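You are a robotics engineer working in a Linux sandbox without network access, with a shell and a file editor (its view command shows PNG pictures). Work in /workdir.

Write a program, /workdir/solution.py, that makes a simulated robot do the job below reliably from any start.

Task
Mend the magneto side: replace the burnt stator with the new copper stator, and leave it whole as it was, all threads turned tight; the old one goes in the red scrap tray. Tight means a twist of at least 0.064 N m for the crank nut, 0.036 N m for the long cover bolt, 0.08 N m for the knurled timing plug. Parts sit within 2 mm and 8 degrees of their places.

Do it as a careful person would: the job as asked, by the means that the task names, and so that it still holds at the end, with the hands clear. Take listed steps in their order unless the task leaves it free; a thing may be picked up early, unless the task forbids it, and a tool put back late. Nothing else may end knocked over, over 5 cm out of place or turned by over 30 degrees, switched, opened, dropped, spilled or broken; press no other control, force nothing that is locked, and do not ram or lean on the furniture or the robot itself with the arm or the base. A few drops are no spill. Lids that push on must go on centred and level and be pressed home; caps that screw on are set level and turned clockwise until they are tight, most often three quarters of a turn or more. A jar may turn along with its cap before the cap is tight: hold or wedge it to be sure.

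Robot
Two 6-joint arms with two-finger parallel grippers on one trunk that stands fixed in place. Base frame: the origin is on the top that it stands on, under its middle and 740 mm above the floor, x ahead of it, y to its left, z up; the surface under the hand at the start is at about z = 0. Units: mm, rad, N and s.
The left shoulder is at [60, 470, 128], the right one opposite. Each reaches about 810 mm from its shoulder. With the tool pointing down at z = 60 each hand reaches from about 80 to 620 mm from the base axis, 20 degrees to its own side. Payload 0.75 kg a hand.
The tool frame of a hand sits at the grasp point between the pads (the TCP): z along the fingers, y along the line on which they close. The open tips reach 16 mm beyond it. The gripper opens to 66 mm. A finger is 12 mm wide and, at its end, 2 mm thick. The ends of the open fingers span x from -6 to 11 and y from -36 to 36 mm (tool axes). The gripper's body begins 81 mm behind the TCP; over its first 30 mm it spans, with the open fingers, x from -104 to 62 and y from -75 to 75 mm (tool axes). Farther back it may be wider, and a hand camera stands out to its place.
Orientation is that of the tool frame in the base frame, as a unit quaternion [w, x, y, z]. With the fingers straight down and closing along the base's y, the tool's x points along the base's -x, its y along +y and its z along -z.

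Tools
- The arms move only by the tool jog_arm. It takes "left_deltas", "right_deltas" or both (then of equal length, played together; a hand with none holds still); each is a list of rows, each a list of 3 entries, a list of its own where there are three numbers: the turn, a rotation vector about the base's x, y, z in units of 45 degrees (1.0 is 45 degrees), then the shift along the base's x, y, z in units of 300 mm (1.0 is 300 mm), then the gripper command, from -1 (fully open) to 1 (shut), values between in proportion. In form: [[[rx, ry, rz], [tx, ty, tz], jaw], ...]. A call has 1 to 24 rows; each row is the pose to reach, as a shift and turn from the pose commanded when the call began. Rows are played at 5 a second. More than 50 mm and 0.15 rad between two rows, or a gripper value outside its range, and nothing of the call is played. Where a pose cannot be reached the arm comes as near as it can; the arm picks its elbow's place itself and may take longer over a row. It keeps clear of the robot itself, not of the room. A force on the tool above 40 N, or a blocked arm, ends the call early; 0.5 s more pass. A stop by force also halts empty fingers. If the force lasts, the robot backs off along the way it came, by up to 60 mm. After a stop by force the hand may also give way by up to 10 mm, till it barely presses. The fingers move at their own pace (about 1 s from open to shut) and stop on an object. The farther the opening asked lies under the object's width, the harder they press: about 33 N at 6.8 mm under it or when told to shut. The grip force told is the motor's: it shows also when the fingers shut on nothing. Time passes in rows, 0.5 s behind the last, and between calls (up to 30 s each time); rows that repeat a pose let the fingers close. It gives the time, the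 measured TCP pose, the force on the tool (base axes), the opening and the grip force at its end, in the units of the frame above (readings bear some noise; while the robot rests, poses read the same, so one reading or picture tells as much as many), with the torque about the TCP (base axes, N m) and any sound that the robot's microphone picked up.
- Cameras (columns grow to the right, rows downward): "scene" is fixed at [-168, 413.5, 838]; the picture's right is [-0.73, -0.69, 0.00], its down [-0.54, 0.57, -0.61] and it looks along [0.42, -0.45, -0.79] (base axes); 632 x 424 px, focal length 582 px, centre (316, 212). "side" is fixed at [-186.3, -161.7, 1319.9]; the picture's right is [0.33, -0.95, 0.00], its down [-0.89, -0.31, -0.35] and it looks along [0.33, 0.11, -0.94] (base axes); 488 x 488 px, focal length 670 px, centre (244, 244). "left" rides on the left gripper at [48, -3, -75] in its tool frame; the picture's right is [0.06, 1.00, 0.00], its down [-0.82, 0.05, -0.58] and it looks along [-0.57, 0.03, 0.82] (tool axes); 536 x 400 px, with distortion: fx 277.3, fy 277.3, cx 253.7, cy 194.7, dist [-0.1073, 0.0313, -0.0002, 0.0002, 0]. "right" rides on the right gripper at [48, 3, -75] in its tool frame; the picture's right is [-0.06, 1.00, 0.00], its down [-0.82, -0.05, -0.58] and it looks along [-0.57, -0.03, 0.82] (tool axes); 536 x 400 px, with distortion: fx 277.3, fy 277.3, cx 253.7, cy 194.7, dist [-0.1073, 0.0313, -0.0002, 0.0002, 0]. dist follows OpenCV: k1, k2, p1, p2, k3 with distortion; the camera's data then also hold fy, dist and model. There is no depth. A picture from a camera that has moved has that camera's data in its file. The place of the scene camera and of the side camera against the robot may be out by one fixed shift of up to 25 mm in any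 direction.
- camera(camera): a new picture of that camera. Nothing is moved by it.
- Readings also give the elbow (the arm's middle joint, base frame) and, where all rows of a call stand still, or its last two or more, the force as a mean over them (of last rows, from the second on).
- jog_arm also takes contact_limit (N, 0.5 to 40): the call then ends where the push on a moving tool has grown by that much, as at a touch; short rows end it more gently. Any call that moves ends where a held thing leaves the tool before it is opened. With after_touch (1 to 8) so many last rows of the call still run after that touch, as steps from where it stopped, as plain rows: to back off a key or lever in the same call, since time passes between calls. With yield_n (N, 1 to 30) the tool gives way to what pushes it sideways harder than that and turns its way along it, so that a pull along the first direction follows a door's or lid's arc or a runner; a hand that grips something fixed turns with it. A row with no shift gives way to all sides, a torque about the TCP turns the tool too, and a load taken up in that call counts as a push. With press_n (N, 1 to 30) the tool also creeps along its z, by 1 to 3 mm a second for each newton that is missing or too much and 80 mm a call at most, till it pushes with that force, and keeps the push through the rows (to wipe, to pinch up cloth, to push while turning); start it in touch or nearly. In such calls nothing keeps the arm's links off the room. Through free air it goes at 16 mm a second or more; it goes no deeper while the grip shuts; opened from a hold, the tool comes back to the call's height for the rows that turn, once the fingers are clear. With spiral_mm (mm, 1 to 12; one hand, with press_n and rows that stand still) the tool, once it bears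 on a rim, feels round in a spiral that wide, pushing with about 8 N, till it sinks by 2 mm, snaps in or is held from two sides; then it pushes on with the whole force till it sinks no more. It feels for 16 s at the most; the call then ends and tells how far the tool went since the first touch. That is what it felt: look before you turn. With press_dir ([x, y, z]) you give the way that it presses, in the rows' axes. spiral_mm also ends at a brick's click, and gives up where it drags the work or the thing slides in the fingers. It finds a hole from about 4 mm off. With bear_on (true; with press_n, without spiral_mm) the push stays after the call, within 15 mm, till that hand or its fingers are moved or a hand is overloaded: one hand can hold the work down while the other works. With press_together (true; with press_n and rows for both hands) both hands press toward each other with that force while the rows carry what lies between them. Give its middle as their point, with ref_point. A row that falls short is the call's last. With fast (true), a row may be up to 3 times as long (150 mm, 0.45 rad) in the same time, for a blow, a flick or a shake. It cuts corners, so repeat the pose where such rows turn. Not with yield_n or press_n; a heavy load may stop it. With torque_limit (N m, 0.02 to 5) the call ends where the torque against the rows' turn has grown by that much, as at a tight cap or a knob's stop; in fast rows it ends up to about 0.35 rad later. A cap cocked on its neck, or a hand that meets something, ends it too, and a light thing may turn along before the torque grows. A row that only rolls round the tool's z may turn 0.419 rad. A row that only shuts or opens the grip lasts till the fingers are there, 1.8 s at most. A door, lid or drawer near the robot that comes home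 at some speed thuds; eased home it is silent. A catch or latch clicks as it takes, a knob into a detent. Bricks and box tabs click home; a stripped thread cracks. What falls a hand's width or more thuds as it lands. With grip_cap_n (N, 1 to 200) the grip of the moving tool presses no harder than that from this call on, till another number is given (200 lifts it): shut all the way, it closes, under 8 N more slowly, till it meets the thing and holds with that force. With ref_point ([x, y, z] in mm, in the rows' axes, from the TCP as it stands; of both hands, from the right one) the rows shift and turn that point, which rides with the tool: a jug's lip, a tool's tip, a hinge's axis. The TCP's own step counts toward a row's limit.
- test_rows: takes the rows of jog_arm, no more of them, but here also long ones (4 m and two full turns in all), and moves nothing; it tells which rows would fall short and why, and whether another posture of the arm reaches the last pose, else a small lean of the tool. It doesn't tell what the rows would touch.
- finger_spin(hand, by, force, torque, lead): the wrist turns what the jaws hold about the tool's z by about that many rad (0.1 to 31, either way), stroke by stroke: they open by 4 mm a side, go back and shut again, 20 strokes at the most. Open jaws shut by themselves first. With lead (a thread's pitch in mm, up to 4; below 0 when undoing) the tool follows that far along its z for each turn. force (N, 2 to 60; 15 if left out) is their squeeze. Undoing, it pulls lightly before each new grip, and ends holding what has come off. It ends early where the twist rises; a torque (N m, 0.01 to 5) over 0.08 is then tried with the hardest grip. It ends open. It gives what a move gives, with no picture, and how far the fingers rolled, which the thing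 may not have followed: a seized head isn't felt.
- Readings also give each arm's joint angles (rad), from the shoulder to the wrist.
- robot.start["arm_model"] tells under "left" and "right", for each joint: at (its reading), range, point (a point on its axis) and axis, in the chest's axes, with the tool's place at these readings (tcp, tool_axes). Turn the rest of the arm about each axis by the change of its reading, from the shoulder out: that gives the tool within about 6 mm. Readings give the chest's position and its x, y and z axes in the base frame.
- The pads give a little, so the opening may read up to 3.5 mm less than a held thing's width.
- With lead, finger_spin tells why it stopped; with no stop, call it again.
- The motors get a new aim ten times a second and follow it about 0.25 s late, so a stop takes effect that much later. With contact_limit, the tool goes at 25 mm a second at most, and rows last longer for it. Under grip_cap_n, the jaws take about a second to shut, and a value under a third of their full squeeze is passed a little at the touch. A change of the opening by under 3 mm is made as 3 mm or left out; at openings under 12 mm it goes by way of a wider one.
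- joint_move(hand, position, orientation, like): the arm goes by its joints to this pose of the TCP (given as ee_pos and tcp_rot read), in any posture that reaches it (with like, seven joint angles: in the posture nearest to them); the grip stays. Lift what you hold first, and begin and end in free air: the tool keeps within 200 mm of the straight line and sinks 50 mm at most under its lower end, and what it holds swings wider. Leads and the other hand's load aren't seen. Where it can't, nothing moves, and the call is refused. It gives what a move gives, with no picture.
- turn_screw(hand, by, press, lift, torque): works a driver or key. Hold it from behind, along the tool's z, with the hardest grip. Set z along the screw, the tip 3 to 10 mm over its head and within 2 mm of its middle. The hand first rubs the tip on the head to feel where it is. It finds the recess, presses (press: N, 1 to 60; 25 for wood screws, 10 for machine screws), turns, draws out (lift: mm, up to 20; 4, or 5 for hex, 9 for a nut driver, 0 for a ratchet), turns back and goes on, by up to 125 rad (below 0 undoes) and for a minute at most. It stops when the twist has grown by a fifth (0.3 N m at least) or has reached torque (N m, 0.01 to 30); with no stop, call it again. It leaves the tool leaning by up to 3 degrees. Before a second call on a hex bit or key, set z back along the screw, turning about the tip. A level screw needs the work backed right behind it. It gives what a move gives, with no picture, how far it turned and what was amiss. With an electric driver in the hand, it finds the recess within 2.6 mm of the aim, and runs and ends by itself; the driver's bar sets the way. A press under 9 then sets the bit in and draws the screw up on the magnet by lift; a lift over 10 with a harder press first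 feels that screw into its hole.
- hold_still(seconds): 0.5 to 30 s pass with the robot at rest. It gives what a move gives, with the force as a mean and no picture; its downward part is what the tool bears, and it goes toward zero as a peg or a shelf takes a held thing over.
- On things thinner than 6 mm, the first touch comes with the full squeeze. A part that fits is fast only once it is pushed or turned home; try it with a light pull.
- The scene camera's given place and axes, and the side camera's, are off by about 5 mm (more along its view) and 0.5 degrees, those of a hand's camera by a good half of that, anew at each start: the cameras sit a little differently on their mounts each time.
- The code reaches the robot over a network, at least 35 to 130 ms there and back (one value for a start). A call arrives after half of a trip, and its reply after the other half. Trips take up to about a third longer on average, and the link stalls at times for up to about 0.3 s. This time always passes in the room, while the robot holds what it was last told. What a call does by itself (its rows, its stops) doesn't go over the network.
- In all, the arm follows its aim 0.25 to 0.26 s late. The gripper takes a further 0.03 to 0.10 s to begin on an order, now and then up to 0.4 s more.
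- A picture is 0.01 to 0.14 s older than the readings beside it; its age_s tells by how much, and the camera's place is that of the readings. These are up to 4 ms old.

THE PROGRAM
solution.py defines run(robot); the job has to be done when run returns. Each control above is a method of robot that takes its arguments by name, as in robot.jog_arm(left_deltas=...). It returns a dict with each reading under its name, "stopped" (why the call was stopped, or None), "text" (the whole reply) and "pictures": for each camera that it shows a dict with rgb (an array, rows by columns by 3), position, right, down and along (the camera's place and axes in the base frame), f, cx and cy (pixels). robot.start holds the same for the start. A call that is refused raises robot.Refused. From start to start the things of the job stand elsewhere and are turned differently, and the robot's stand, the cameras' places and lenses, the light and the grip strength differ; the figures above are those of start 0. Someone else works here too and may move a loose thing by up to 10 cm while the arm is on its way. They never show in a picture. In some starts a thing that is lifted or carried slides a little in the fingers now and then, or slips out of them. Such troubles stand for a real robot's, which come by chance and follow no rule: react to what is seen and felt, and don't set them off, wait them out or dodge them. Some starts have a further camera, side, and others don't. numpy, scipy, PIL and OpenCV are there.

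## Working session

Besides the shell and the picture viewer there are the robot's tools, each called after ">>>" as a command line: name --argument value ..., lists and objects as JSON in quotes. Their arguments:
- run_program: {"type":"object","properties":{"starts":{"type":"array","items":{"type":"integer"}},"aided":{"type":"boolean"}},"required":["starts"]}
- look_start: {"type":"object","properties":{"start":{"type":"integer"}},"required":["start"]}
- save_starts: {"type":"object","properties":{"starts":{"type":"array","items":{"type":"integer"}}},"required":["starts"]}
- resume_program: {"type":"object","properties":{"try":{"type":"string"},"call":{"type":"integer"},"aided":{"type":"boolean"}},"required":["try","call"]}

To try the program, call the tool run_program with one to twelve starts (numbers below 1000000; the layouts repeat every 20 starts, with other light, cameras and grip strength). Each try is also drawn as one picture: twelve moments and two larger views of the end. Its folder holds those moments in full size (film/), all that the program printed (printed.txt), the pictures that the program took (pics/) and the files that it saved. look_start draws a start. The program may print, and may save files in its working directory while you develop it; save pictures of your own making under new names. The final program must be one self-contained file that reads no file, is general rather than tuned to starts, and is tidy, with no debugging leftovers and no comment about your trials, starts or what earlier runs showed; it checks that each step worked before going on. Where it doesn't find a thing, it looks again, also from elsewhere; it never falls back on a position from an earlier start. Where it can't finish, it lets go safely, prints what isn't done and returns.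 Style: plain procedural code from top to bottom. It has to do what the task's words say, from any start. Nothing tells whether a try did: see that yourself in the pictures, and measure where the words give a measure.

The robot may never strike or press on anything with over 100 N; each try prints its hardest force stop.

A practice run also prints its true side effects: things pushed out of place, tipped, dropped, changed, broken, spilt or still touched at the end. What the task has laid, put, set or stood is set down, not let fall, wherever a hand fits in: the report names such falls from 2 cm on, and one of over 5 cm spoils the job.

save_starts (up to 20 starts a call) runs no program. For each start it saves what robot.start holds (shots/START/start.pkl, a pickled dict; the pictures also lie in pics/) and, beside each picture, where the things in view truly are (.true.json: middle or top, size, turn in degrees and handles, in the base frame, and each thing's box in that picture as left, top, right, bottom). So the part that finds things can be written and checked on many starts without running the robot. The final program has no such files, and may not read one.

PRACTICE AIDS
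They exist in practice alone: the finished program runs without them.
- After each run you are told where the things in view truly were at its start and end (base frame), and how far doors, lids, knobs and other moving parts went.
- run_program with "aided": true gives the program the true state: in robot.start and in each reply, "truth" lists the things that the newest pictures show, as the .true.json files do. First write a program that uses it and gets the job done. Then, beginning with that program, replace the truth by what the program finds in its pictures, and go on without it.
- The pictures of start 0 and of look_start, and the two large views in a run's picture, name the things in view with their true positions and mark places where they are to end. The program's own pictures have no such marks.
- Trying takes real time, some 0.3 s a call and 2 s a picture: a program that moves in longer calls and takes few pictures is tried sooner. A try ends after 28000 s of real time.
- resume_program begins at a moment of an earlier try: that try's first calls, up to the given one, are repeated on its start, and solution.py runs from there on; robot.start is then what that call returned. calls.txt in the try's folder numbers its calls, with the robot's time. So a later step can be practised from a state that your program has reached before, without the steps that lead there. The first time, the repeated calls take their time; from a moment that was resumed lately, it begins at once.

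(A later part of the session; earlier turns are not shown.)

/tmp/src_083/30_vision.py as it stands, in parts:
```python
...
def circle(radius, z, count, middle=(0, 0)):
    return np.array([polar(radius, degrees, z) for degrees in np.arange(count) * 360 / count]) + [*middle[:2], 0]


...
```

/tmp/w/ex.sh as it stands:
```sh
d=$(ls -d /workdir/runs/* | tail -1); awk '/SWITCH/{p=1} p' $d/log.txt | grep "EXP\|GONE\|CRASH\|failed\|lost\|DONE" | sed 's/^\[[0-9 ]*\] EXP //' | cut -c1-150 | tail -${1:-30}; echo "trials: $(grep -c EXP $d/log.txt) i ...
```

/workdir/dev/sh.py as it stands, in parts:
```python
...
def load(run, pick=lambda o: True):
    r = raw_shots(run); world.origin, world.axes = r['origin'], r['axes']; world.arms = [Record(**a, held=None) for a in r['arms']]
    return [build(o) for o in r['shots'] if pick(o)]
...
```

>>> resume_program --try "084_start573" --call 745 --aided true

```text
start 573: the program ran to its end; ended at 3674 s after 1594 calls; force stops 1, the hardest at 40 N; side effects: none; picture: runs/090_start573/film.png
truly, at the start (base frame, mm): small sprocket middle [220.0, -122.0, 69.0], turned -90.0 degrees; domed magneto cover middle [194.0, 19.0, 94.0], turned -90.0 degrees; neutral switch middle [150.0, -115.0, 64.0], turned -90.0 degrees; copper stator middle [139.0, -290.0, 8.0], turned -44.0 degrees; sprocket collar middle [220.0, -122.0, 81.0], turned -90.0 degrees; long cover bolt middle [266.0, -27.0, 88.0], turned -90.0 degrees; long cover bolt middle [192.0, 90.0, 88.0], turned -90.0 degrees; long cover bolt middle [127.0, -32.0, 88.0], turned -90.0 degrees; knurled timing plug middle [195.0, 10.0, 130.0], turned -90.0 degrees; mag scrap top [283.0, 243.0, 4.0], turned -87.0 degrees; leaflet middle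 [444.0, -108.0, 133.0], turned -77.0 degrees; red scrap tray middle [283.0, 243.0, 11.0], turned -87.0 degrees
truly, at the end (base frame, mm): small flywheel middle [195.0, 10.0, 75.0], turned -90.0 degrees; thick washer middle [194.0, 10.0, 96.0], turned -97.0 degrees; small sprocket middle [220.0, -122.0, 69.0], turned -90.0 degrees; hollow dowel middle [259.0, 60.0, 60.0], turned 26.0 degrees; hollow dowel middle [84.0, 71.0, 5.0], turned 167.0 degrees; domed magneto cover middle [182.0, -17.0, 104.0], turned -64.0 degrees; neutral switch middle [150.0, -115.0, 64.0], turned -90.0 degrees; pick-up coil middle [253.0, 10.0, 64.0], turned -90.0 degrees; sprocket collar middle [220.0, -122.0, 81.0], turned -90.0 degrees; crank nut middle [195.0, 10.0, 103.0], turned 170.0 degrees; long cover bolt middle [268.0, -27.0, 101.0], turned -13.0 degrees; long cover bolt middle [26.0, -326.0, 5.0], turned 56.0 degrees; long cover bolt middle [143.0, -90.0, 86.0], turned 168.0 degrees; knurled timing plug middle [184.0, -32.0, 138.0], turned -63.0 degrees; burnt stator middle [282.0, 244.0, 12.0], turned -92.0 degrees; mag scrap top [283.0, 243.0, 4.0], turned -87.0 degrees
CRASH Stuck('regrip')
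```

```bash
bash /tmp/w/ex.sh 60 | sort -s -k1,1
```

```text
12.0 [-1.9  1.8 11.4] -2,2,141 -3,2,99 -2,1,99 -2,3,99 t0 y1 > 0,1,130 0,0,94 0,0,94 0,1,94 t0 y0 [47, 174, 11]
12.0 [ 0.1  0.4 11.4] 0,1,141 1,1,99 0,1,99 -1,1,99 t0 y0 > 0,0,130 0,0,94 0,0,94 0,1,94 t0 y0 [-9, 5, -1]
12.0 [-0.1  0.5 11.8] 0,1,141 0,1,99 0,1,99 -1,2,99 t0 y0 > 0,0,130 0,0,94 0,0,94 0,1,94 t0 y0 [5, 21, 11]
12.0 [ 0.6 -0.  11.8] 1,0,142 0,0,99 1,0,99 0,1,100 t0 y0 > -1,0,130 0,0,94 0,0,94 0,1,94 t0 y0 [0, 0, 0]
12.0 [-1.  -0.6 11.2] -1,-1,141 0,-1,99 -1,0,99 -2,-1,99 t0 y-1 > 0,0,130 0,0,94 0,0,94 0,1,94 t0 y0 [121, 7, -3]
12.0 [ 0.2  0.  12.3] 0,0,142 0,1,100 0,0,100 -1,1,100 t0 y0 > 0,1,130 0,0,94 0,0,94 0,1,94 t0 y0 [0, -2, -5]
12.0 [-0.1  0.3 12.1] 0,1,142 -1,1,100 0,0,99 -1,2,100 t0 y0 > 1,0,130 0,0,94 0,0,94 0,1,94 t0 y0 [-1, -22, 0]
12.0 [ 0.9 -0.4 11.7] 1,0,141 1,1,99 1,0,99 1,2,99 t0 y0 > 0,-1,130 0,0,94 0,0,94 0,1,94 t0 y0 [-1, 7, -35]
12.0 [-1.1  0.5 12.7] -2,0,142 -2,0,100 -1,-1,100 -2,1,100 t0 y0 > -1,0,130 0,0,94 0,0,94 0,1,94 t0 y0 [-6, -5, 83]
17.0 [-0.1  0.1 17.5] 0,0,147 0,1,105 0,0,104 -1,1,105 t0 y0 > 0,1,130 0,0,94 0,0,94 0,1,94 t0 y0 [3, 7, -2]
17.0 [ 0.1  0.1 16.5] 0,0,146 -2,0,103 2,-2,104 1,3,105 t1 y2 > 1,1,130 0,0,94 0,0,94 0,1,94 t0 y0 [-6, 8, -49]
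17.0 [-0.1 -1.1 16.7] 0,-1,146 -1,-1,104 0,-2,104 -1,0,104 t0 y1 > -1,0,130 0,0,94 0,0,94 0,1,94 t0 y0 [14, -5, -13]
17.0 [ 0.3 -0.1 17.2] 0,0,147 0,1,105 0,0,105 0,2,105 t0 y0 > 1,0,130 0,0,94 0,0,94 0,1,94 t0 y0 [-22, 4, 0]
17.0 [-0.8  0.3 16.3] -1,0,146 -1,0,104 0,-1,104 -1,2,104 t0 y1 > 0,0,130 0,0,94 0,0,94 0,1,94 t0 y0 [-17, -138, 0]
17.0 [ 0.3  0.1 16.9] 1,0,146 0,1,104 1,0,104 0,2,104 t0 y0 > 0,-1,130 0,0,94 0,0,94 0,1,94 t0 y0 [-8, -5, 0]
17.0 [ 0.   1.2 17.6] 0,1,147 2,1,105 0,2,105 -1,1,105 t0 y-1 > 0,1,130 0,0,94 0,0,94 0,1,94 t0 y0 [-19, 10, -67]
17.0 [-0.3 -0.4 17.7] 0,0,147 0,0,105 -1,1,105 -1,0,105 t0 y0 > 0,0,130 0,0,94 0,0,94 0,1,94 t0 y0 [6, 0, -6]
17.0 [-1.2 -0.7 18.4] -1,0,148 0,-1,105 -1,-1,106 -1,1,106 t0 y0 > 0,0,130 0,0,94 0,0,94 0,1,94 t0 y0 [0, -2, -21]
17.0 [ 0.2  1.3 16.3] 0,1,146 -1,2,104 0,1,104 -1,3,104 t0 y0 > -1,0,130 0,0,94 0,0,93 0,1,94 t0 y0 [-3, -67, -18]
[1201 1918] regrip failed the cover left the fingers
[1668 2623] regrip failed the cover left the fingers
[1910 3015] regrip failed the cover left the fingers
[2106 3338] regrip failed the cover left the fingers
[2288 3598] regrip failed the fingers do not find the cover bolt
[2339 3674] regrip failed the fingers do not find the cover bolt
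[2339 3674] CRASH Stuck('regrip') [('run', 2044), ('<module>', 50), ('regrip', 32)]
[907 1463] regrip failed the cover left the fingers
trials: 19 in /workdir/runs/090_start573
```

```bash
cd /workdir && cat src/45_bench.py
```

```text
# ---------------------------------------------------------------- the bench, and ways across it

CELL, CELLS = 5, 150
GRID = level_grid(np.zeros(2), CELLS, CELL, 0)
CRANK = np.zeros(3)
FIXED_POSTS = CASE_POSTS + OPEN_POSTS[1:] + [(*at, 6, 50, 70) for at in DOWELS]
WORK_AREA = (GRID[..., 0] < 410) & (np.abs(GRID[..., 1] + 40) < 620)
FROM_ENGINE = np.float32(np.maximum(beyond_case(GRID), 0))


def distance_from(mask):
    return cv2.distanceTransform((~mask).astype(np.uint8), cv2.DIST_L2, 5) * CELL


def around(middle):
    """The distance of each cell of the map from a place."""
    return span((GRID - middle).T).T


def off_way(point, end):
    """How far a point lies beside the straight way from the crank to an end. Either may be the whole map."""
    share = np.clip((point * end * FLAT).sum(-1) / ((end * end * FLAT).sum(-1) + 1), 0, 1)
    return span((point - share[..., None] * end).T).T


def on_map(values, points):
    return sample(values, points[..., 1::-1] / CELL + CELLS)


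def map_bench(views):
    """Map how far each place lies from any thing (room) and from tall things (headroom)."""
    tint = sum(view.tint * view.weight[..., None] for view in views)
    weight = sum(view.weight for view in views) + 1e-9
    red, blue = cv2.GaussianBlur(tint / weight[..., None], (0, 0), 1).transpose(2, 0, 1)
    grey = (blue + 0.25 * red > 0.06) & (red < 0.45) | (weight < 1e-3)
    bases = np.any([around(shoulder(arm)) < 110 for arm in world.arms], 0)
    ahead = (GRID - pole()) @ world.axes[0] > 40
    large = distance_from(~(grey & ahead & (FROM_ENGINE > 20))) > 45
    tall = (distance_from(large) < 46) | bases | (around(pole()) < POLE_RADIUS) | ~WORK_AREA
    world.stains, world.headroom = cv2.GaussianBlur(red, (0, 0), 4), distance_from(tall)
    world.room = distance_from(grey | (red - 0.5 * blue > 0.24) | (FROM_ENGINE < 10) | tall)


def crowding(p, R, part):
    """How much the hand is hemmed in at this pose by things other than the part: 0 when it is well clear."""
    points = np.vstack([finger_corners(p, R, part.opening), body_corners(p + 30 * R[:, 2], R)])
    z = points[:, 2]
    posts = [(*other.t[:2], radius, 0, other.t[2] + top) for other in other_parts(part)
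             if other.placed or other.mounted for radius, top in other.tiers]
    gaps = [np.maximum(span((points - [x, y, 0]).T) - radius, z - top) for x, y, radius, _, top in posts + FIXED_POSTS]
    gaps += [np.maximum(beyond_case(points), z - 45), np.maximum(np.abs(span(points.T) - 70) - 3, z - 60)]
    unknown = np.maximum(on_map(world.room, points), z - 55)
    return (ramp(np.min(gaps + [unknown], 0), 6, -6).sum() / 2 + 3 * ramp(np.array(gaps), 1, -3).sum()
            + 4 * ramp(on_map(world.headroom, points).min(), 30, 0))


def plan_spots(arm, parts, ways):
    """Places for these parts in turn: near the engine, with room for the hand and away from where others pass."""
    margin = np.minimum(world.headroom - 105, 480 - around(shoulder(arm)))
    long_way = 0.03 * around(CRANK) + 10 * ramp(off_way(world.tray, GRID), 150, 80)
    drawbacks = 20 * np.maximum(world.stains, 0) + 5 * ramp(world.room, 110, 40)
    plan = Record(arm=arm, spots=[], merit=-0.05 * reach(arm, CRANK))
    for part in parts:
        fits = np.minimum(margin, world.room - max(part.radius + 10, 40))
        merit = -drawbacks - long_way * part.care
        for other, spot in plan.spots:
            apart = max(other.radius + part.radius + 25, other.radius + 50, part.radius + 50)
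            fits = np.minimum(fits, around(spot) - apart)
            merit -= 0.15 * other.top * ramp(off_way(spot, GRID), other.radius + 60, other.radius)
            merit -= 8 * (abs(other.top - part.top) > 50) * ramp(around(spot), apart + 70, apart)
        for end in ways + [spot for _, spot in plan.spots]:
            merit -= 0.15 * part.top * ramp(off_way(GRID, end), part.radius + 60, part.radius)
        merit += np.minimum(fits, 15) + 2 * np.minimum(fits, 0)
        best = np.unravel_index(merit.argmax(), merit.shape)
        plan.spots.append((part, GRID[best]))
        plan.merit += merit[best] if fits[best] > -12 else -np.inf
    return plan


def choose_spots(parts, ways):
    """Settle which arm works at the crank and where it puts the parts that are to go back."""
    arms = [arm for arm in world.arms if reach(arm, CRANK) < 505 or arm is nearest_arm(CRANK)]
    plans = [plan_spots(arm, order, ways) for arm in arms for order in permutations(parts)]
    plan = max(plans, key=lambda plan: plan.merit)
    if plan.merit == -np.inf:
        raise Stuck('there is no room on the bench for the parts')
    world.arm = plan.arm
    for part, spot in plan.spots:
        part.spot = spot
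    note('spots', plan.arm.name, plan.merit, *[f'{part.name} {spot[:2]}' for part, spot in plan.spots])


def detour(arm, start, end):
    """The places to pass between two places so as to keep away from tall things: none or one."""
    def cost(*places):
        legs = [(on_map(world.headroom, np.linspace(a, b, 20)), span(b - a)) for a, b in zip(places, places[1:])]
        return sum(length * np.mean(1 + (np.maximum(125 - gaps, 0) / 15) ** 2) for gaps, length in legs)

    limit = max(reach(arm, start), reach(arm, end))
    vias = level_grid((start + end) / 2, 4, 40, end[2]).reshape(-1, 3)
    ways = [[]] + [[via] for via in vias if 200 < reach(arm, via) < limit]
    return min(ways, key=lambda way: cost(start, *way, end) + 60 * len(way))


def hang(part, R):
    """How far a part that is so turned reaches below its origin."""
    return part.radius * span(R[:, 2]) + part.top * max(-R[2, 2], 0)


def clear_height(part, R):
    """The height at which a tool that is so turned carries the part over all low things."""
    axes = R @ part.grip.R.T
    return 118 + max(part.overhang + hang(part, axes) + axes[2] @ part.grip.p, 16)


def travel(arm, p, R):
    """Rise above all low things, cross over to a pose and come down to it. Ends where something is in the way."""
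    for other in world.arms:
        if other is not arm:
            park(other)
    here, axes = pose(arm)
    legs = [(p, R, 35)]
    if span(p - here) > 12:
        z = max(clear_height(arm.held, axes), clear_height(arm.held, R)) if arm.held else 180
        start, above = (at * FLAT + max(z, at[2]) * UP for at in (here, p))
        rolled = readings_for(arm, p, R)[5]
        legs = ([(start, leaning(arm, start, axes), 25)] * int(here[2] < z - 3)
                + [(via, leaning(arm, via, upright(arm, via, rolled)), 35) for via in detour(arm, start, above)]
                + [(above, leaning(arm, above, R), 35)] * int(above[2] > p[2] + 10) + legs)
    for leg in legs:
        if glide(arm, *leg)['stopped']:
            break


def park(arm):
    if not arm.parked:
        p = shoulder(arm) + polar(240, 0, 320) @ world.axes
        here, axes = pose(arm)
        if here[2] < 170:
            glide(arm, here * FLAT + 180 * UP, leaning(arm, here * FLAT + 180 * UP, axes), 25)
        for via in detour(arm, pose(arm)[0], p) + [p]:
            glide(arm, via, leaning(arm, via, upright(arm, via)), 45)
        arm.parked = True


def look_at(arm, target, distance, angle, retreat):
    """A picture of a place from above. For want of room the hand gives way to the retreat, then to the engine."""
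    for aim in (*np.linspace(target, retreat, 9), *np.linspace(retreat, CRANK, 12)):
        for more in (0, 0.6, -0.6, 1.2, -1.2, 1.8, -1.8):
            p, R = view_pose(arm, aim, distance, np.clip(angle + more, -ROLL_END, ROLL_END))
            fits = on_map(world.headroom, body_corners(p, R)).min() > 10 and clears_pole(p, R)
            if fits and reach(arm, p) > 190 and stretch(arm, p, R) < 590:
                travel(arm, p, R)
                return shoot(arm)
    return shoot(arm)
```

```bash
cd /workdir && sed -n '14,260p' src/30_vision.py; sed -n '/^def nut_outline/,/^def flywheel_outline/p' src/30_vision.py
```

```text
def balanced(picture, camera):
    """A picture without its camera's colour cast, which shows in its darkest fifth: the grey of the robot itself."""
    raw = np.array(picture['rgb'], np.float32)
    if camera not in world.gains:
        dark = raw[raw.sum(2) <= np.percentile(raw.sum(2), 20)].mean(0) + GAMMA_OFFSET
        world.gains[camera] = ROBOT_GREY * dark[1] / dark
    rgb = np.maximum((raw + GAMMA_OFFSET) * world.gains[camera] - GAMMA_OFFSET, 0)
    # A channel that has run into its limit is taken to be no weaker than the others.
    return np.where(raw > 252, rgb.max(2, keepdims=True), rgb)


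def make_shot(picture, camera, R, t, learn):
    """A picture with its place, its edge channels and, for each material, how well each pixel fits it."""
    rgb = balanced(picture, camera)
    level = np.log(cv2.GaussianBlur(rgb, (0, 0), 1.0) + 8)
    red, blue = level[..., 0] - level[..., 1], level[..., 2] - level[..., 1]
    greenish = (red + blue < -0.16) & (red < 0.05) & (blue < -0.03) & (level[..., 1] > 4.0)
    tints = world.tints.setdefault(camera, [(-0.1, -0.17)])
    if learn and greenish.sum() > 8000:
        tints += [(np.median(red[greenish]), np.median(blue[greenish]))] * 2
    bench_red, bench_blue = np.median(tints, 0)
    red, blue = red - bench_red, blue - bench_blue
    materials = np.dstack([
        ramp(blue, 0.10, 0.05) * ramp(blue, -0.16, -0.10) * ramp(red, 0.36, 0.26) * ramp(red, -0.25, -0.15),
        ramp(red + blue, 0.06, 0.15) * ramp(blue, -0.08, -0.02) * ramp(red, 0.45, 0.35),
        ramp(red, 0.3, 0.5) * ramp(blue, -0.1, -0.3),
        ramp(red, 0.5, 0.8) * ramp(blue, -0.5, -0.35),
        ramp(red, -0.15, -0.35),
        ramp(red, 0.1, 0.2) * ramp(blue, -0.25, -0.5)]).astype(np.float32)
    return Record(R=R, t=t, focal=np.array([picture['f'], picture.get('fy', picture['f'])]),
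                  centre=np.array([picture['cx'], picture['cy']]), dist=picture.get('dist', np.zeros(5)),
                  channels=cv2.GaussianBlur(rgb / 255, (0, 0), 0.7) @ CHANNELS.T, materials=materials,
                  tint=np.dstack([red, blue]).astype(np.float32), clear=np.ones(rgb.shape[:2], np.float32))


def without(shot, *outlines):
    """A picture in which the hulls of these sets of points are not looked at."""
    clear = shot.clear.copy()
    for points in outlines:
        cv2.fillConvexPoly(clear, cv2.convexHull(np.int32(project(shot, points))), 0)
    return Record(**{**vars(shot), 'clear': clear})


def fixed_shot(picture, camera):
    R, t = camera_place(picture)
    return make_shot(picture, camera, world.axes.T @ R, (t - world.origin) @ world.axes, True)


def shoot(arm, learn=False):
    """A picture from a hand."""
    picture = call('camera', camera=arm.name)['pictures'][arm.name]
    shot = make_shot(picture, arm.name, *lens_pose(arm, arm.q, arm.calibration), learn)
    shot.arm, shot.q, shot.width = arm, arm.q, arm.width
    mask_fingers(shot, *pose(arm), 7 if len(arm.views) > 5 else 21)
    return shot


def mask_fingers(shot, p, R, margin):
    height, width = shot.clear.shape
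    for way in (-1, 1):
        inner, outer, along_inner, along_outer = finger_edges(way, shot.width)
        corners = np.array([inner + 60 * along_inner, inner, outer, outer + 38 * along_outer])
        root, *middle, knuckle = project(shot, corners @ R.T + p)
        border = width / 2 + way * width
        outline = [[root[0], height], root, *middle, knuckle, [border, knuckle[1] + way * 18], [border, height]]
        cv2.fillPoly(shot.clear, [np.round(outline).astype(np.int32)], 0)
    shot.clear = cv2.erode(shot.clear, np.ones((margin, margin), np.uint8))


def finger_edges(way, width):
    """A fingertip's far inner and near outer corner and the ways of their edges, in the tool frame."""
    return (np.array([-1.76, way * width / 2, 16]), np.array([8.16, way * (width / 2 + 1.86), 16]),
            np.array([-0.352, way * 0.097, -1]), np.array([0.201, way * 0.435, -1]))


def project(shot, points):
    """The pixels of points; those behind or far beside the camera land outside the picture."""
    seen = (points - shot.t) @ shot.R
    xy = seen[..., :2] / np.maximum(seen[..., 2:], 1)
    xy /= np.maximum(1, np.linalg.norm(xy, axis=-1, keepdims=True) / 2)
    k1, k2, p1, p2 = shot.dist[:4]
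    r2 = (xy ** 2).sum(-1, keepdims=True)
    xy = xy * (1 + k1 * r2 + k2 * r2 ** 2) + 2 * xy[..., :1] * xy[..., 1:] * [p1, p2] + (r2 + 2 * xy ** 2) * [p2, p1]
    return xy * shot.focal + shot.centre


def sample(image, pixels, blend=cv2.INTER_LINEAR):
    """An image's values at these pixels; zero outside it."""
    flat = pixels.reshape(-1, 2).astype(np.float32)
    rows = np.pad(flat, ((0, -len(flat) % 256), (0, 0))).reshape(-1, 256, 2)
    values = cv2.remap(image, rows, None, blend).reshape((-1,) + image.shape[2:])
    return values[:len(flat)].reshape(pixels.shape[:-1] + image.shape[2:])


def level_grid(middle, half, step, z):
    """Points of a level square round a middle, indexed by x and then y."""
    offsets = np.arange(-half, half + 1) * step
    x, y = np.meshgrid(middle[0] + offsets, middle[1] + offsets, indexing='ij')
    return np.dstack([x, y, np.full(x.shape, float(z))])


def edge_field(shot, pixels):
    """The direction of the edge at each of a grid of pixels, as a complex number of twice its angle."""
    image = sample(shot.channels, pixels)
    slope = cv2.Sobel(image, -1, 0, 1, scale=0.25) + 1j * cv2.Sobel(image, -1, 1, 0, scale=0.25)
    field = (slope ** 2).sum(2) / ((np.abs(slope) ** 2).sum(2) + 0.02 ** 2)
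    return field * cv2.erode(sample(shot.clear, pixels), np.ones((3, 3)))


def search(shot, patches, near, radius, step, yaws, count=1):
    """The likeliest places and yaws, with their scores, of a thing given as (rows, material, weight) patches."""
    half = int(np.ceil(radius / step))
    size, pad = 2 * half + 1, int(max(span(rows.T).max() for rows, _, _ in patches) / step) + 1
    scores, full = np.zeros((len(yaws), size, size), np.float32), 0
    for rows, material, weight in patches:
        pixels = project(shot, level_grid(near, half + pad, step, near[2] + rows[0, 2]))
        if material == EDGES:
            layers = edge_field(shot, pixels) * np.exp(-2j * np.pi * np.arange(12) / 12)[:, None, None]
        else:
            layers = [cv2.GaussianBlur(sample((shot.materials[..., material] - 0.4) * shot.clear, pixels), (0, 0), 0.7)]
        layers = [np.float32(layer.real * weight / len(rows)) for layer in layers]
        full += weight if material == EDGES else max(0.6 * weight, -0.4 * weight)
        for total, yaw in zip(scores, yaws):
            cells = np.rint((rows[:, :3] @ spin(yaw).T)[:, :2] / step).astype(int) + pad
            ways = np.rint((rows[:, -1] + yaw) / np.pi * len(layers)).astype(int) % len(layers)
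            for (i, j), way in zip(cells, ways):
                total += layers[way][i:i + size, j:j + size]
    best, guesses = scores.max(0) / full, []
    for _ in range(count):
        i, j = np.unravel_index(best.argmax(), best.shape)
        guesses.append(Record(score=best[i, j], R=spin(yaws[scores[:, i, j].argmax()]),
                              t=near + np.array([i - half, j - half, 0]) * step))
        cv2.circle(best, (int(j), int(i)), int(12 / step), -1, -1)
    return guesses


def edge_patches(outline, R=np.eye(3)):
    """An outline, turned so and seen from above, as patches of points and edge directions: one for each height."""
    points, _, tangents, _ = (rows @ R.T for rows in outline(250 * UP @ R))
    rows = np.c_[points, heading(tangents.T) + np.pi / 2][np.abs(tangents[:, 2]) < 0.8]
    levels = np.round(rows[:, 2] / 4)
    return [(rows[levels == level], EDGES, np.mean(levels == level)) for level in np.unique(levels)]


def find_edges(shot, points, normals, tangents, contrast, within):
    """For each model point the strongest fitting edge near it: its pixel, its normal, whether seen and found."""
    pixels = project(shot, points)
    along = project(shot, points + 0.1 * tangents) - pixels
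    along /= np.linalg.norm(along, axis=1)[:, None] + 1e-12
    across = along[:, ::-1] * [1, -1]
    across *= np.sign(((project(shot, points + 0.1 * normals) - pixels) * across).sum(1))[:, None]
    offsets = np.arange(-within - 1, within + 1.01, 0.5)
    strips = (pixels[:, None, None] + offsets[:, None, None] * across[:, None, None]
              + np.array([-1.2, 0, 1.2])[:, None] * along[:, None, None])
    profile = sample(shot.channels, strips, cv2.INTER_CUBIC).mean(2)
    fall, offsets = profile[:, :-2] - profile[:, 2:], offsets[1:-1]
    signed = np.maximum(0, np.einsum('nsc,nc->ns', fall, contrast))
    strength = np.where(np.any(contrast, axis=1)[:, None], signed, np.linalg.norm(fall, axis=2))
    peaks = (strength[:, 1:-1] > strength[:, :-2]) & (strength[:, 1:-1] >= strength[:, 2:])
    merit = peaks * strength[:, 1:-1] / (1 + (offsets[1:-1] / within) ** 2)
    k, each = merit.argmax(1) + 1, np.arange(len(points))
    before, peak, after = strength[each, k - 1], strength[each, k], strength[each, k + 1]
    shift = offsets[k] + np.clip(0.25 * (before - after) / np.minimum(before - 2 * peak + after, -1e-9), -0.5, 0.5)
    edges = pixels + shift[:, None] * across
    inside = np.all((pixels > within + 2) & (pixels < np.array(shot.clear.shape[::-1]) - within - 3), axis=1)
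    seen = inside & (sample(shot.clear, pixels) > 0.9)
    strong = (merit.max(1) > 0) & (peak > np.clip(0.03 * profile[..., 0].mean(1), 0.004, 0.01))
    return edges, across, seen, seen & strong & (sample(shot.clear, edges) > 0.5)


def fit(shot, outline, R0, t0, spread, ranges=(6, 4, 3, 2, 2)):
    """Move a thing from its guessed pose, within the given spread, until its outline lies on the edges."""
    R, t, stiffness = R0, t0, 1 / np.array(spread) ** 2
    for within in ranges:
        points, normals, tangents, contrast = outline((shot.t - t) @ R)
        edges, across, seen, found = find_edges(shot, points @ R.T + t, normals @ R.T, tangents @ R.T, contrast, within)
        for _ in range(3):
            levers = points @ R.T
            pixels = project(shot, levers + t)
            miss = ((pixels - edges) * across).sum(1)
            slope = np.array([((project(shot, levers + t + 0.01 * axis) - pixels) * across).sum(1) / 0.01
                              for axis in np.eye(3)]).T
            J = np.hstack([slope, np.cross(levers, slope)])
            weight = found / (1 + (miss / (within / 3.5)) ** 2) / (within / 3) ** 2
            information = J.T @ (J * weight[:, None])
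            strayed = np.r_[t - t0, turn_vector(R @ R0.T)]
            step = -np.linalg.solve(information + np.diag(stiffness), J.T @ (weight * miss) + stiffness * strayed)
            R, t = turn(step[3:]) @ R, t + step[:3]
    count = int((found & (np.abs(miss) < 1)).sum())
    return Record(R=R, t=t, information=information, count=count, share=count / max(seen.sum(), 1),
                  whole=count / len(points))


# ---------------------------------------------------------------- shapes of the things

# An outline gives the edges of a thing that can be seen from an eye, both in the thing's own frame.

def circle(radius, z, count, middle=(0, 0)):
    return np.array([polar(radius, degrees, z) for degrees in np.arange(count) * 360 / count]) + [*middle[:2], 0]


def rim(radius, z, count, contrast=ANY, middle=(0, 0)):
    """Rows of point, outward normal, tangent and contrast for a level circle."""
    normals = circle(1, 0, count)
    return np.hstack([circle(radius, z, count, middle), normals, np.cross(UP, normals), np.tile(contrast, (count, 1))])


def side(a, b, count, contrast=ANY, normal=None):
    """The same for a straight edge, which has the thing on its left unless a normal is given."""
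    a, b = np.array(a, float), np.array(b, float)
    tangent = (b - a) / np.linalg.norm(b - a)
    normal = np.cross(tangent, UP) if normal is None else normal
    return np.array([[*(a + (b - a) * (i + 0.5) / count), *normal, *tangent, *contrast] for i in range(count)])


def square(half, z):
    """The same for the middle parts of the sides of a level square."""
    return np.vstack([side(R @ [half, -0.7 * half, z], R @ [half, 0.7 * half, z], 8)
                      for R in (spin(degrees * DEG) for degrees in range(0, 360, 90))])


def facing(rows, eye):
    """For each row, how much its side is turned toward the eye: the sine of that angle."""
    sight = eye - rows[:, :3]
    return (sight * rows[:, 3:6]).sum(1) / np.linalg.norm(sight, axis=1)


def far_side(rows, eye):
    return rows[facing(rows, eye) < 0.05]


def near_side(rows, eye, slack=0.05):
    return rows[facing(rows, eye) > slack]


def visible(edges, eye, posts=()):
    """Split rows into their four parts, without those that upright posts (x, y, radius, low, high) hide."""
    rows = np.vstack(edges)
    for x, y, radius, low, high in posts:
        sight, off = eye - rows[:, :3], rows[:, :2] - [x, y]
        first, last = (np.clip((z - rows[:, 2]) / sight[:, 2], 0, 1) for z in (low, high))
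        share = np.clip(-(off * sight[:, :2]).sum(1) / (sight[:, :2] ** 2).sum(1), first, last)
        rows = rows[(rows[:, 2] > high - 2) | (span((off + share[:, None] * sight[:, :2]).T) > radius)]
    return np.hsplit(rows, 4)


def nut_outline(eye):
    """The nut is known from all sides, since it tumbles if it falls."""
    corners, flange, above = circle(9.94, 11.1, 6), rim(10.65, 0.8, 30), eye[2] / np.linalg.norm(eye)
    hexagon = np.vstack([side(a, b, 5) for a, b in zip(corners, np.roll(corners, -1, 0))])
    edges = [hexagon if above > 0.1 else near_side(hexagon, eye, -0.4 * above),
             flange if above < -0.1 else near_side(flange, eye)]
    if abs(above) > 0.3:
        edges.append(rim(5.32, 11.1 * (above > 0), 20, DARK))
    if abs(above) < 0.7:
        edges += [near_side(side(at, at - 8 * UP, 5, ANY, at * FLAT / 10), eye, -0.3) for at in corners]
    return visible(edges, eye)


def washer_outline(eye):
    metal, hole = (0.1, 1, -0.6), (-0.1, -1, 0.6)
    edges = [far_side(rim(12.4, 2.4, 36, metal), eye), near_side(rim(12.4, 0.3, 36, metal), eye),
             far_side(rim(5.4, 0.3, 20, hole), eye), near_side(rim(5.4, 2.4, 20, hole), eye)]
    return visible(edges, eye)


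def finger_outline(width):
    edges = []
    for way in (-1, 1):
        inner, outer, along_inner, along_outer = finger_edges(way, width)
        edges += [side(outer + 2 * along_outer, outer + 18 * along_outer, 10, DARK, UP),
                  side(inner + [1, 0, 0], inner + [9, 0, 0], 6, DARK, (0, -way, 0)),
                  side(inner + 2 * along_inner, inner + 25 * along_inner, 10, DARK, (0, -way, 0))]
    return lambda eye: visible(edges, eye)
```

```bash
cd /workdir && python - <<'E'
import glob,json,cv2,numpy as np
P=np.array([-86,-182,12.]); ims=[]
for f in sorted(glob.glob('runs/085_start2057/pics/*_right.json'),key=lambda f:int(f.split('/')[-1].split('_')[0])):
    n=int(f.split('/')[-1].split('_')[0])
    if n<400: continue
    j=json.load(open(f)); R=np.array([j['right'],j['down'],j['along']]); s=R@(P-j['position'])
    if s[2]<50: continue
    xy=s[:2]/s[2]; r2=xy@xy; xy=xy*(1+j['dist'][0]*r2+j['dist'][1]*r2*r2); u=xy*j['f']+[j['cx'],j['cy']]
    if r2<2.2 and -10<u[0]<546 and -10<u[1]<400:
        im=cv2.imread(f[:-5]+'.png'); cv2.circle(im,tuple(np.int32(u)),35,(0,255,255),1); cv2.putText(im,str(n),(3,14),0,0.5,(0,255,255),1); ims.append(im); print(n,u.round(),end='; ')
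ims=ims[:6]
while len(ims)%3: ims.append(ims[0]*0)
cv2.imwrite('/tmp/w/a.png',np.vstack([np.hstack(ims[i:i+3]) for i in range(0,len(ims),3)]))
E
cat dev/exp_drop.py | head -60
```

```text
426 [287. 216.]; 428 [419. 217.]; 435 [345. 285.]; 441 [294. 180.]; 448 [262. 101.]; 450 [256.  94.]; 453 [256. 104.]; 466 [366. 288.]; 476 [325. 267.]; 486 [292. 291.]; 494 [386.  97.]; 496 [299.  44.]; 535 [370. 251.]; 544 [393. 289.]; 557 [64.  6.]; 560 [439.  42.]; arm, part = world.arm, world.parts.cover
def state():
    r = call('camera', camera='scene'); T = r['truth']
    if sum('bolt' in t['name'] for t in T) < 3: T = T + call('camera', camera=arm.name)['truth']
    out, tilt = {}, None
    for t in T:
        if 'domed' in t['name']: tilt = (int(t['tilt']), int(t['yaw'] + 90))
        if 'bolt' in t['name'] or 'plug' in t['name']:
            c = np.array(t['centre']) - DEV.crank
            ref = min(BOLTS, key=lambda b: span(c - b)) if 'bolt' in t['name'] else CRANK
            out[int(heading(ref) / DEG % 360)] = c - ref
    b = np.array([out[k] for k in sorted(out)])
    return Record(b=b, text=' '.join('%d,%d,%d' % tuple(np.rint(x)) for x in b) + ' t%s y%s' % (tilt or '??'), gone=any(span(x) > 15 for x in b))
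def regrip(low=()):
    for attempt in range(3):
        release(arm, 66); rise(arm, 30); part.mounted = True
        try:
            world.outline = closed_engine_outline
            for bolt in BOLTS if attempt else low:
                a = nearest_arm(bolt); unscrew(a, BOLT, bolt, BOLT.length - 1); rise(a, -7); leave_head(a, BOLT)
            grip_mounted(arm, part, (np.eye(3), part.seat)); lift_off(arm); return
        except (Lost, Stuck) as e: note('regrip failed', e)
    raise Stuck('regrip')
for k, (offset, w) in enumerate(PLAN):
    offset = np.array([*offset, 0.]); w = np.array(w) * DEG
    if k: regrip([b for b, at in zip(BOLTS, s1.b[1:]) if at[2] < 93.5])
    ch = check_hold(arm, False)
    at = lambda h: tool_at(part.grip, turn(w), part.seat + offset, h)
    go(arm, *at(23), within=1.2, height_within=3.0)
    go(arm, *at(13), within=0.5, height_within=1.5)
    s0 = state(); jaws(arm, 46); release(arm, 46); s1 = state()
    note('EXP', offset[:2], w / DEG, 'ch %.1f' % ch, s0.text, '>', s1.text)
    if s1.gone or s1.b[0][2] > 131 or s1.b[1:, 2].max() > 94.5:
        rise(arm, 45); jaws(arm, 66); note('EXP seated?', is_seated(arm, part)); break
if globals().get('GO_ON'):
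    part.mounted = False; refit_cover(); note('EXP', state().text); tighten_bolts(); tighten_plug(); stand_clear()
```

View /tmp/w/a.png

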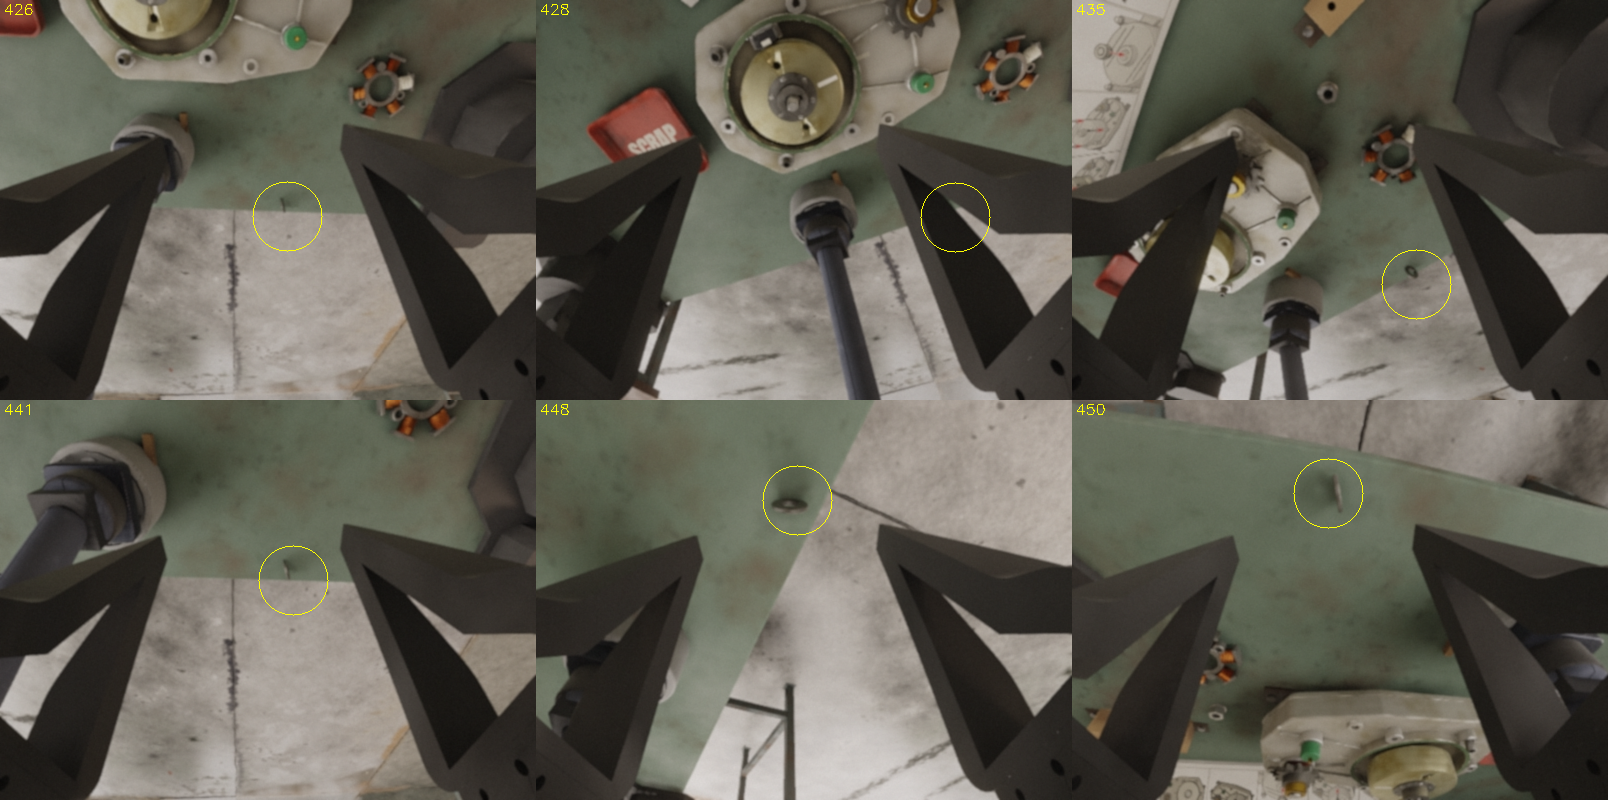

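```bash
cd /workdir && ls && wc -l src/* && cat final.sh build.sh
```

```text
__pycache__
build.sh
dev
final.sh
pics
runs
shots
solution.py
src
start0
   96 src/10_head.py
  306 src/20_arm.py
  369 src/30_vision.py
  152 src/40_calib.py
  157 src/45_bench.py
  510 src/50_parts.py
  112 src/55_threads.py
  273 src/60_job.py
   48 src/90_dev.py
 2023 total
#!/bin/bash
# the program without the development notes
cd /workdir; cat src/[1-6]*.py | grep -v "^ *note(\|: note(" > solution.py; python -m py_compile solution.py
grep -n "note(\|true(\|DEV" solution.py; awk 'length>120{print FILENAME": "FNR": "length}' solution.py; wc -l solution.py
#!/bin/bash
# usage: build.sh [jobfile] [resume-run resume-call]
cd /workdir; job=${1:-src/60_job.py}
{ cat src/[1-5]*.py $job src/90_dev.py; if [ -n "$2" ]; then echo "RESUME = ('$2', $3)"; else echo "RESUME = None"; fi; } > solution.py
python -m py_compile solution.py
```

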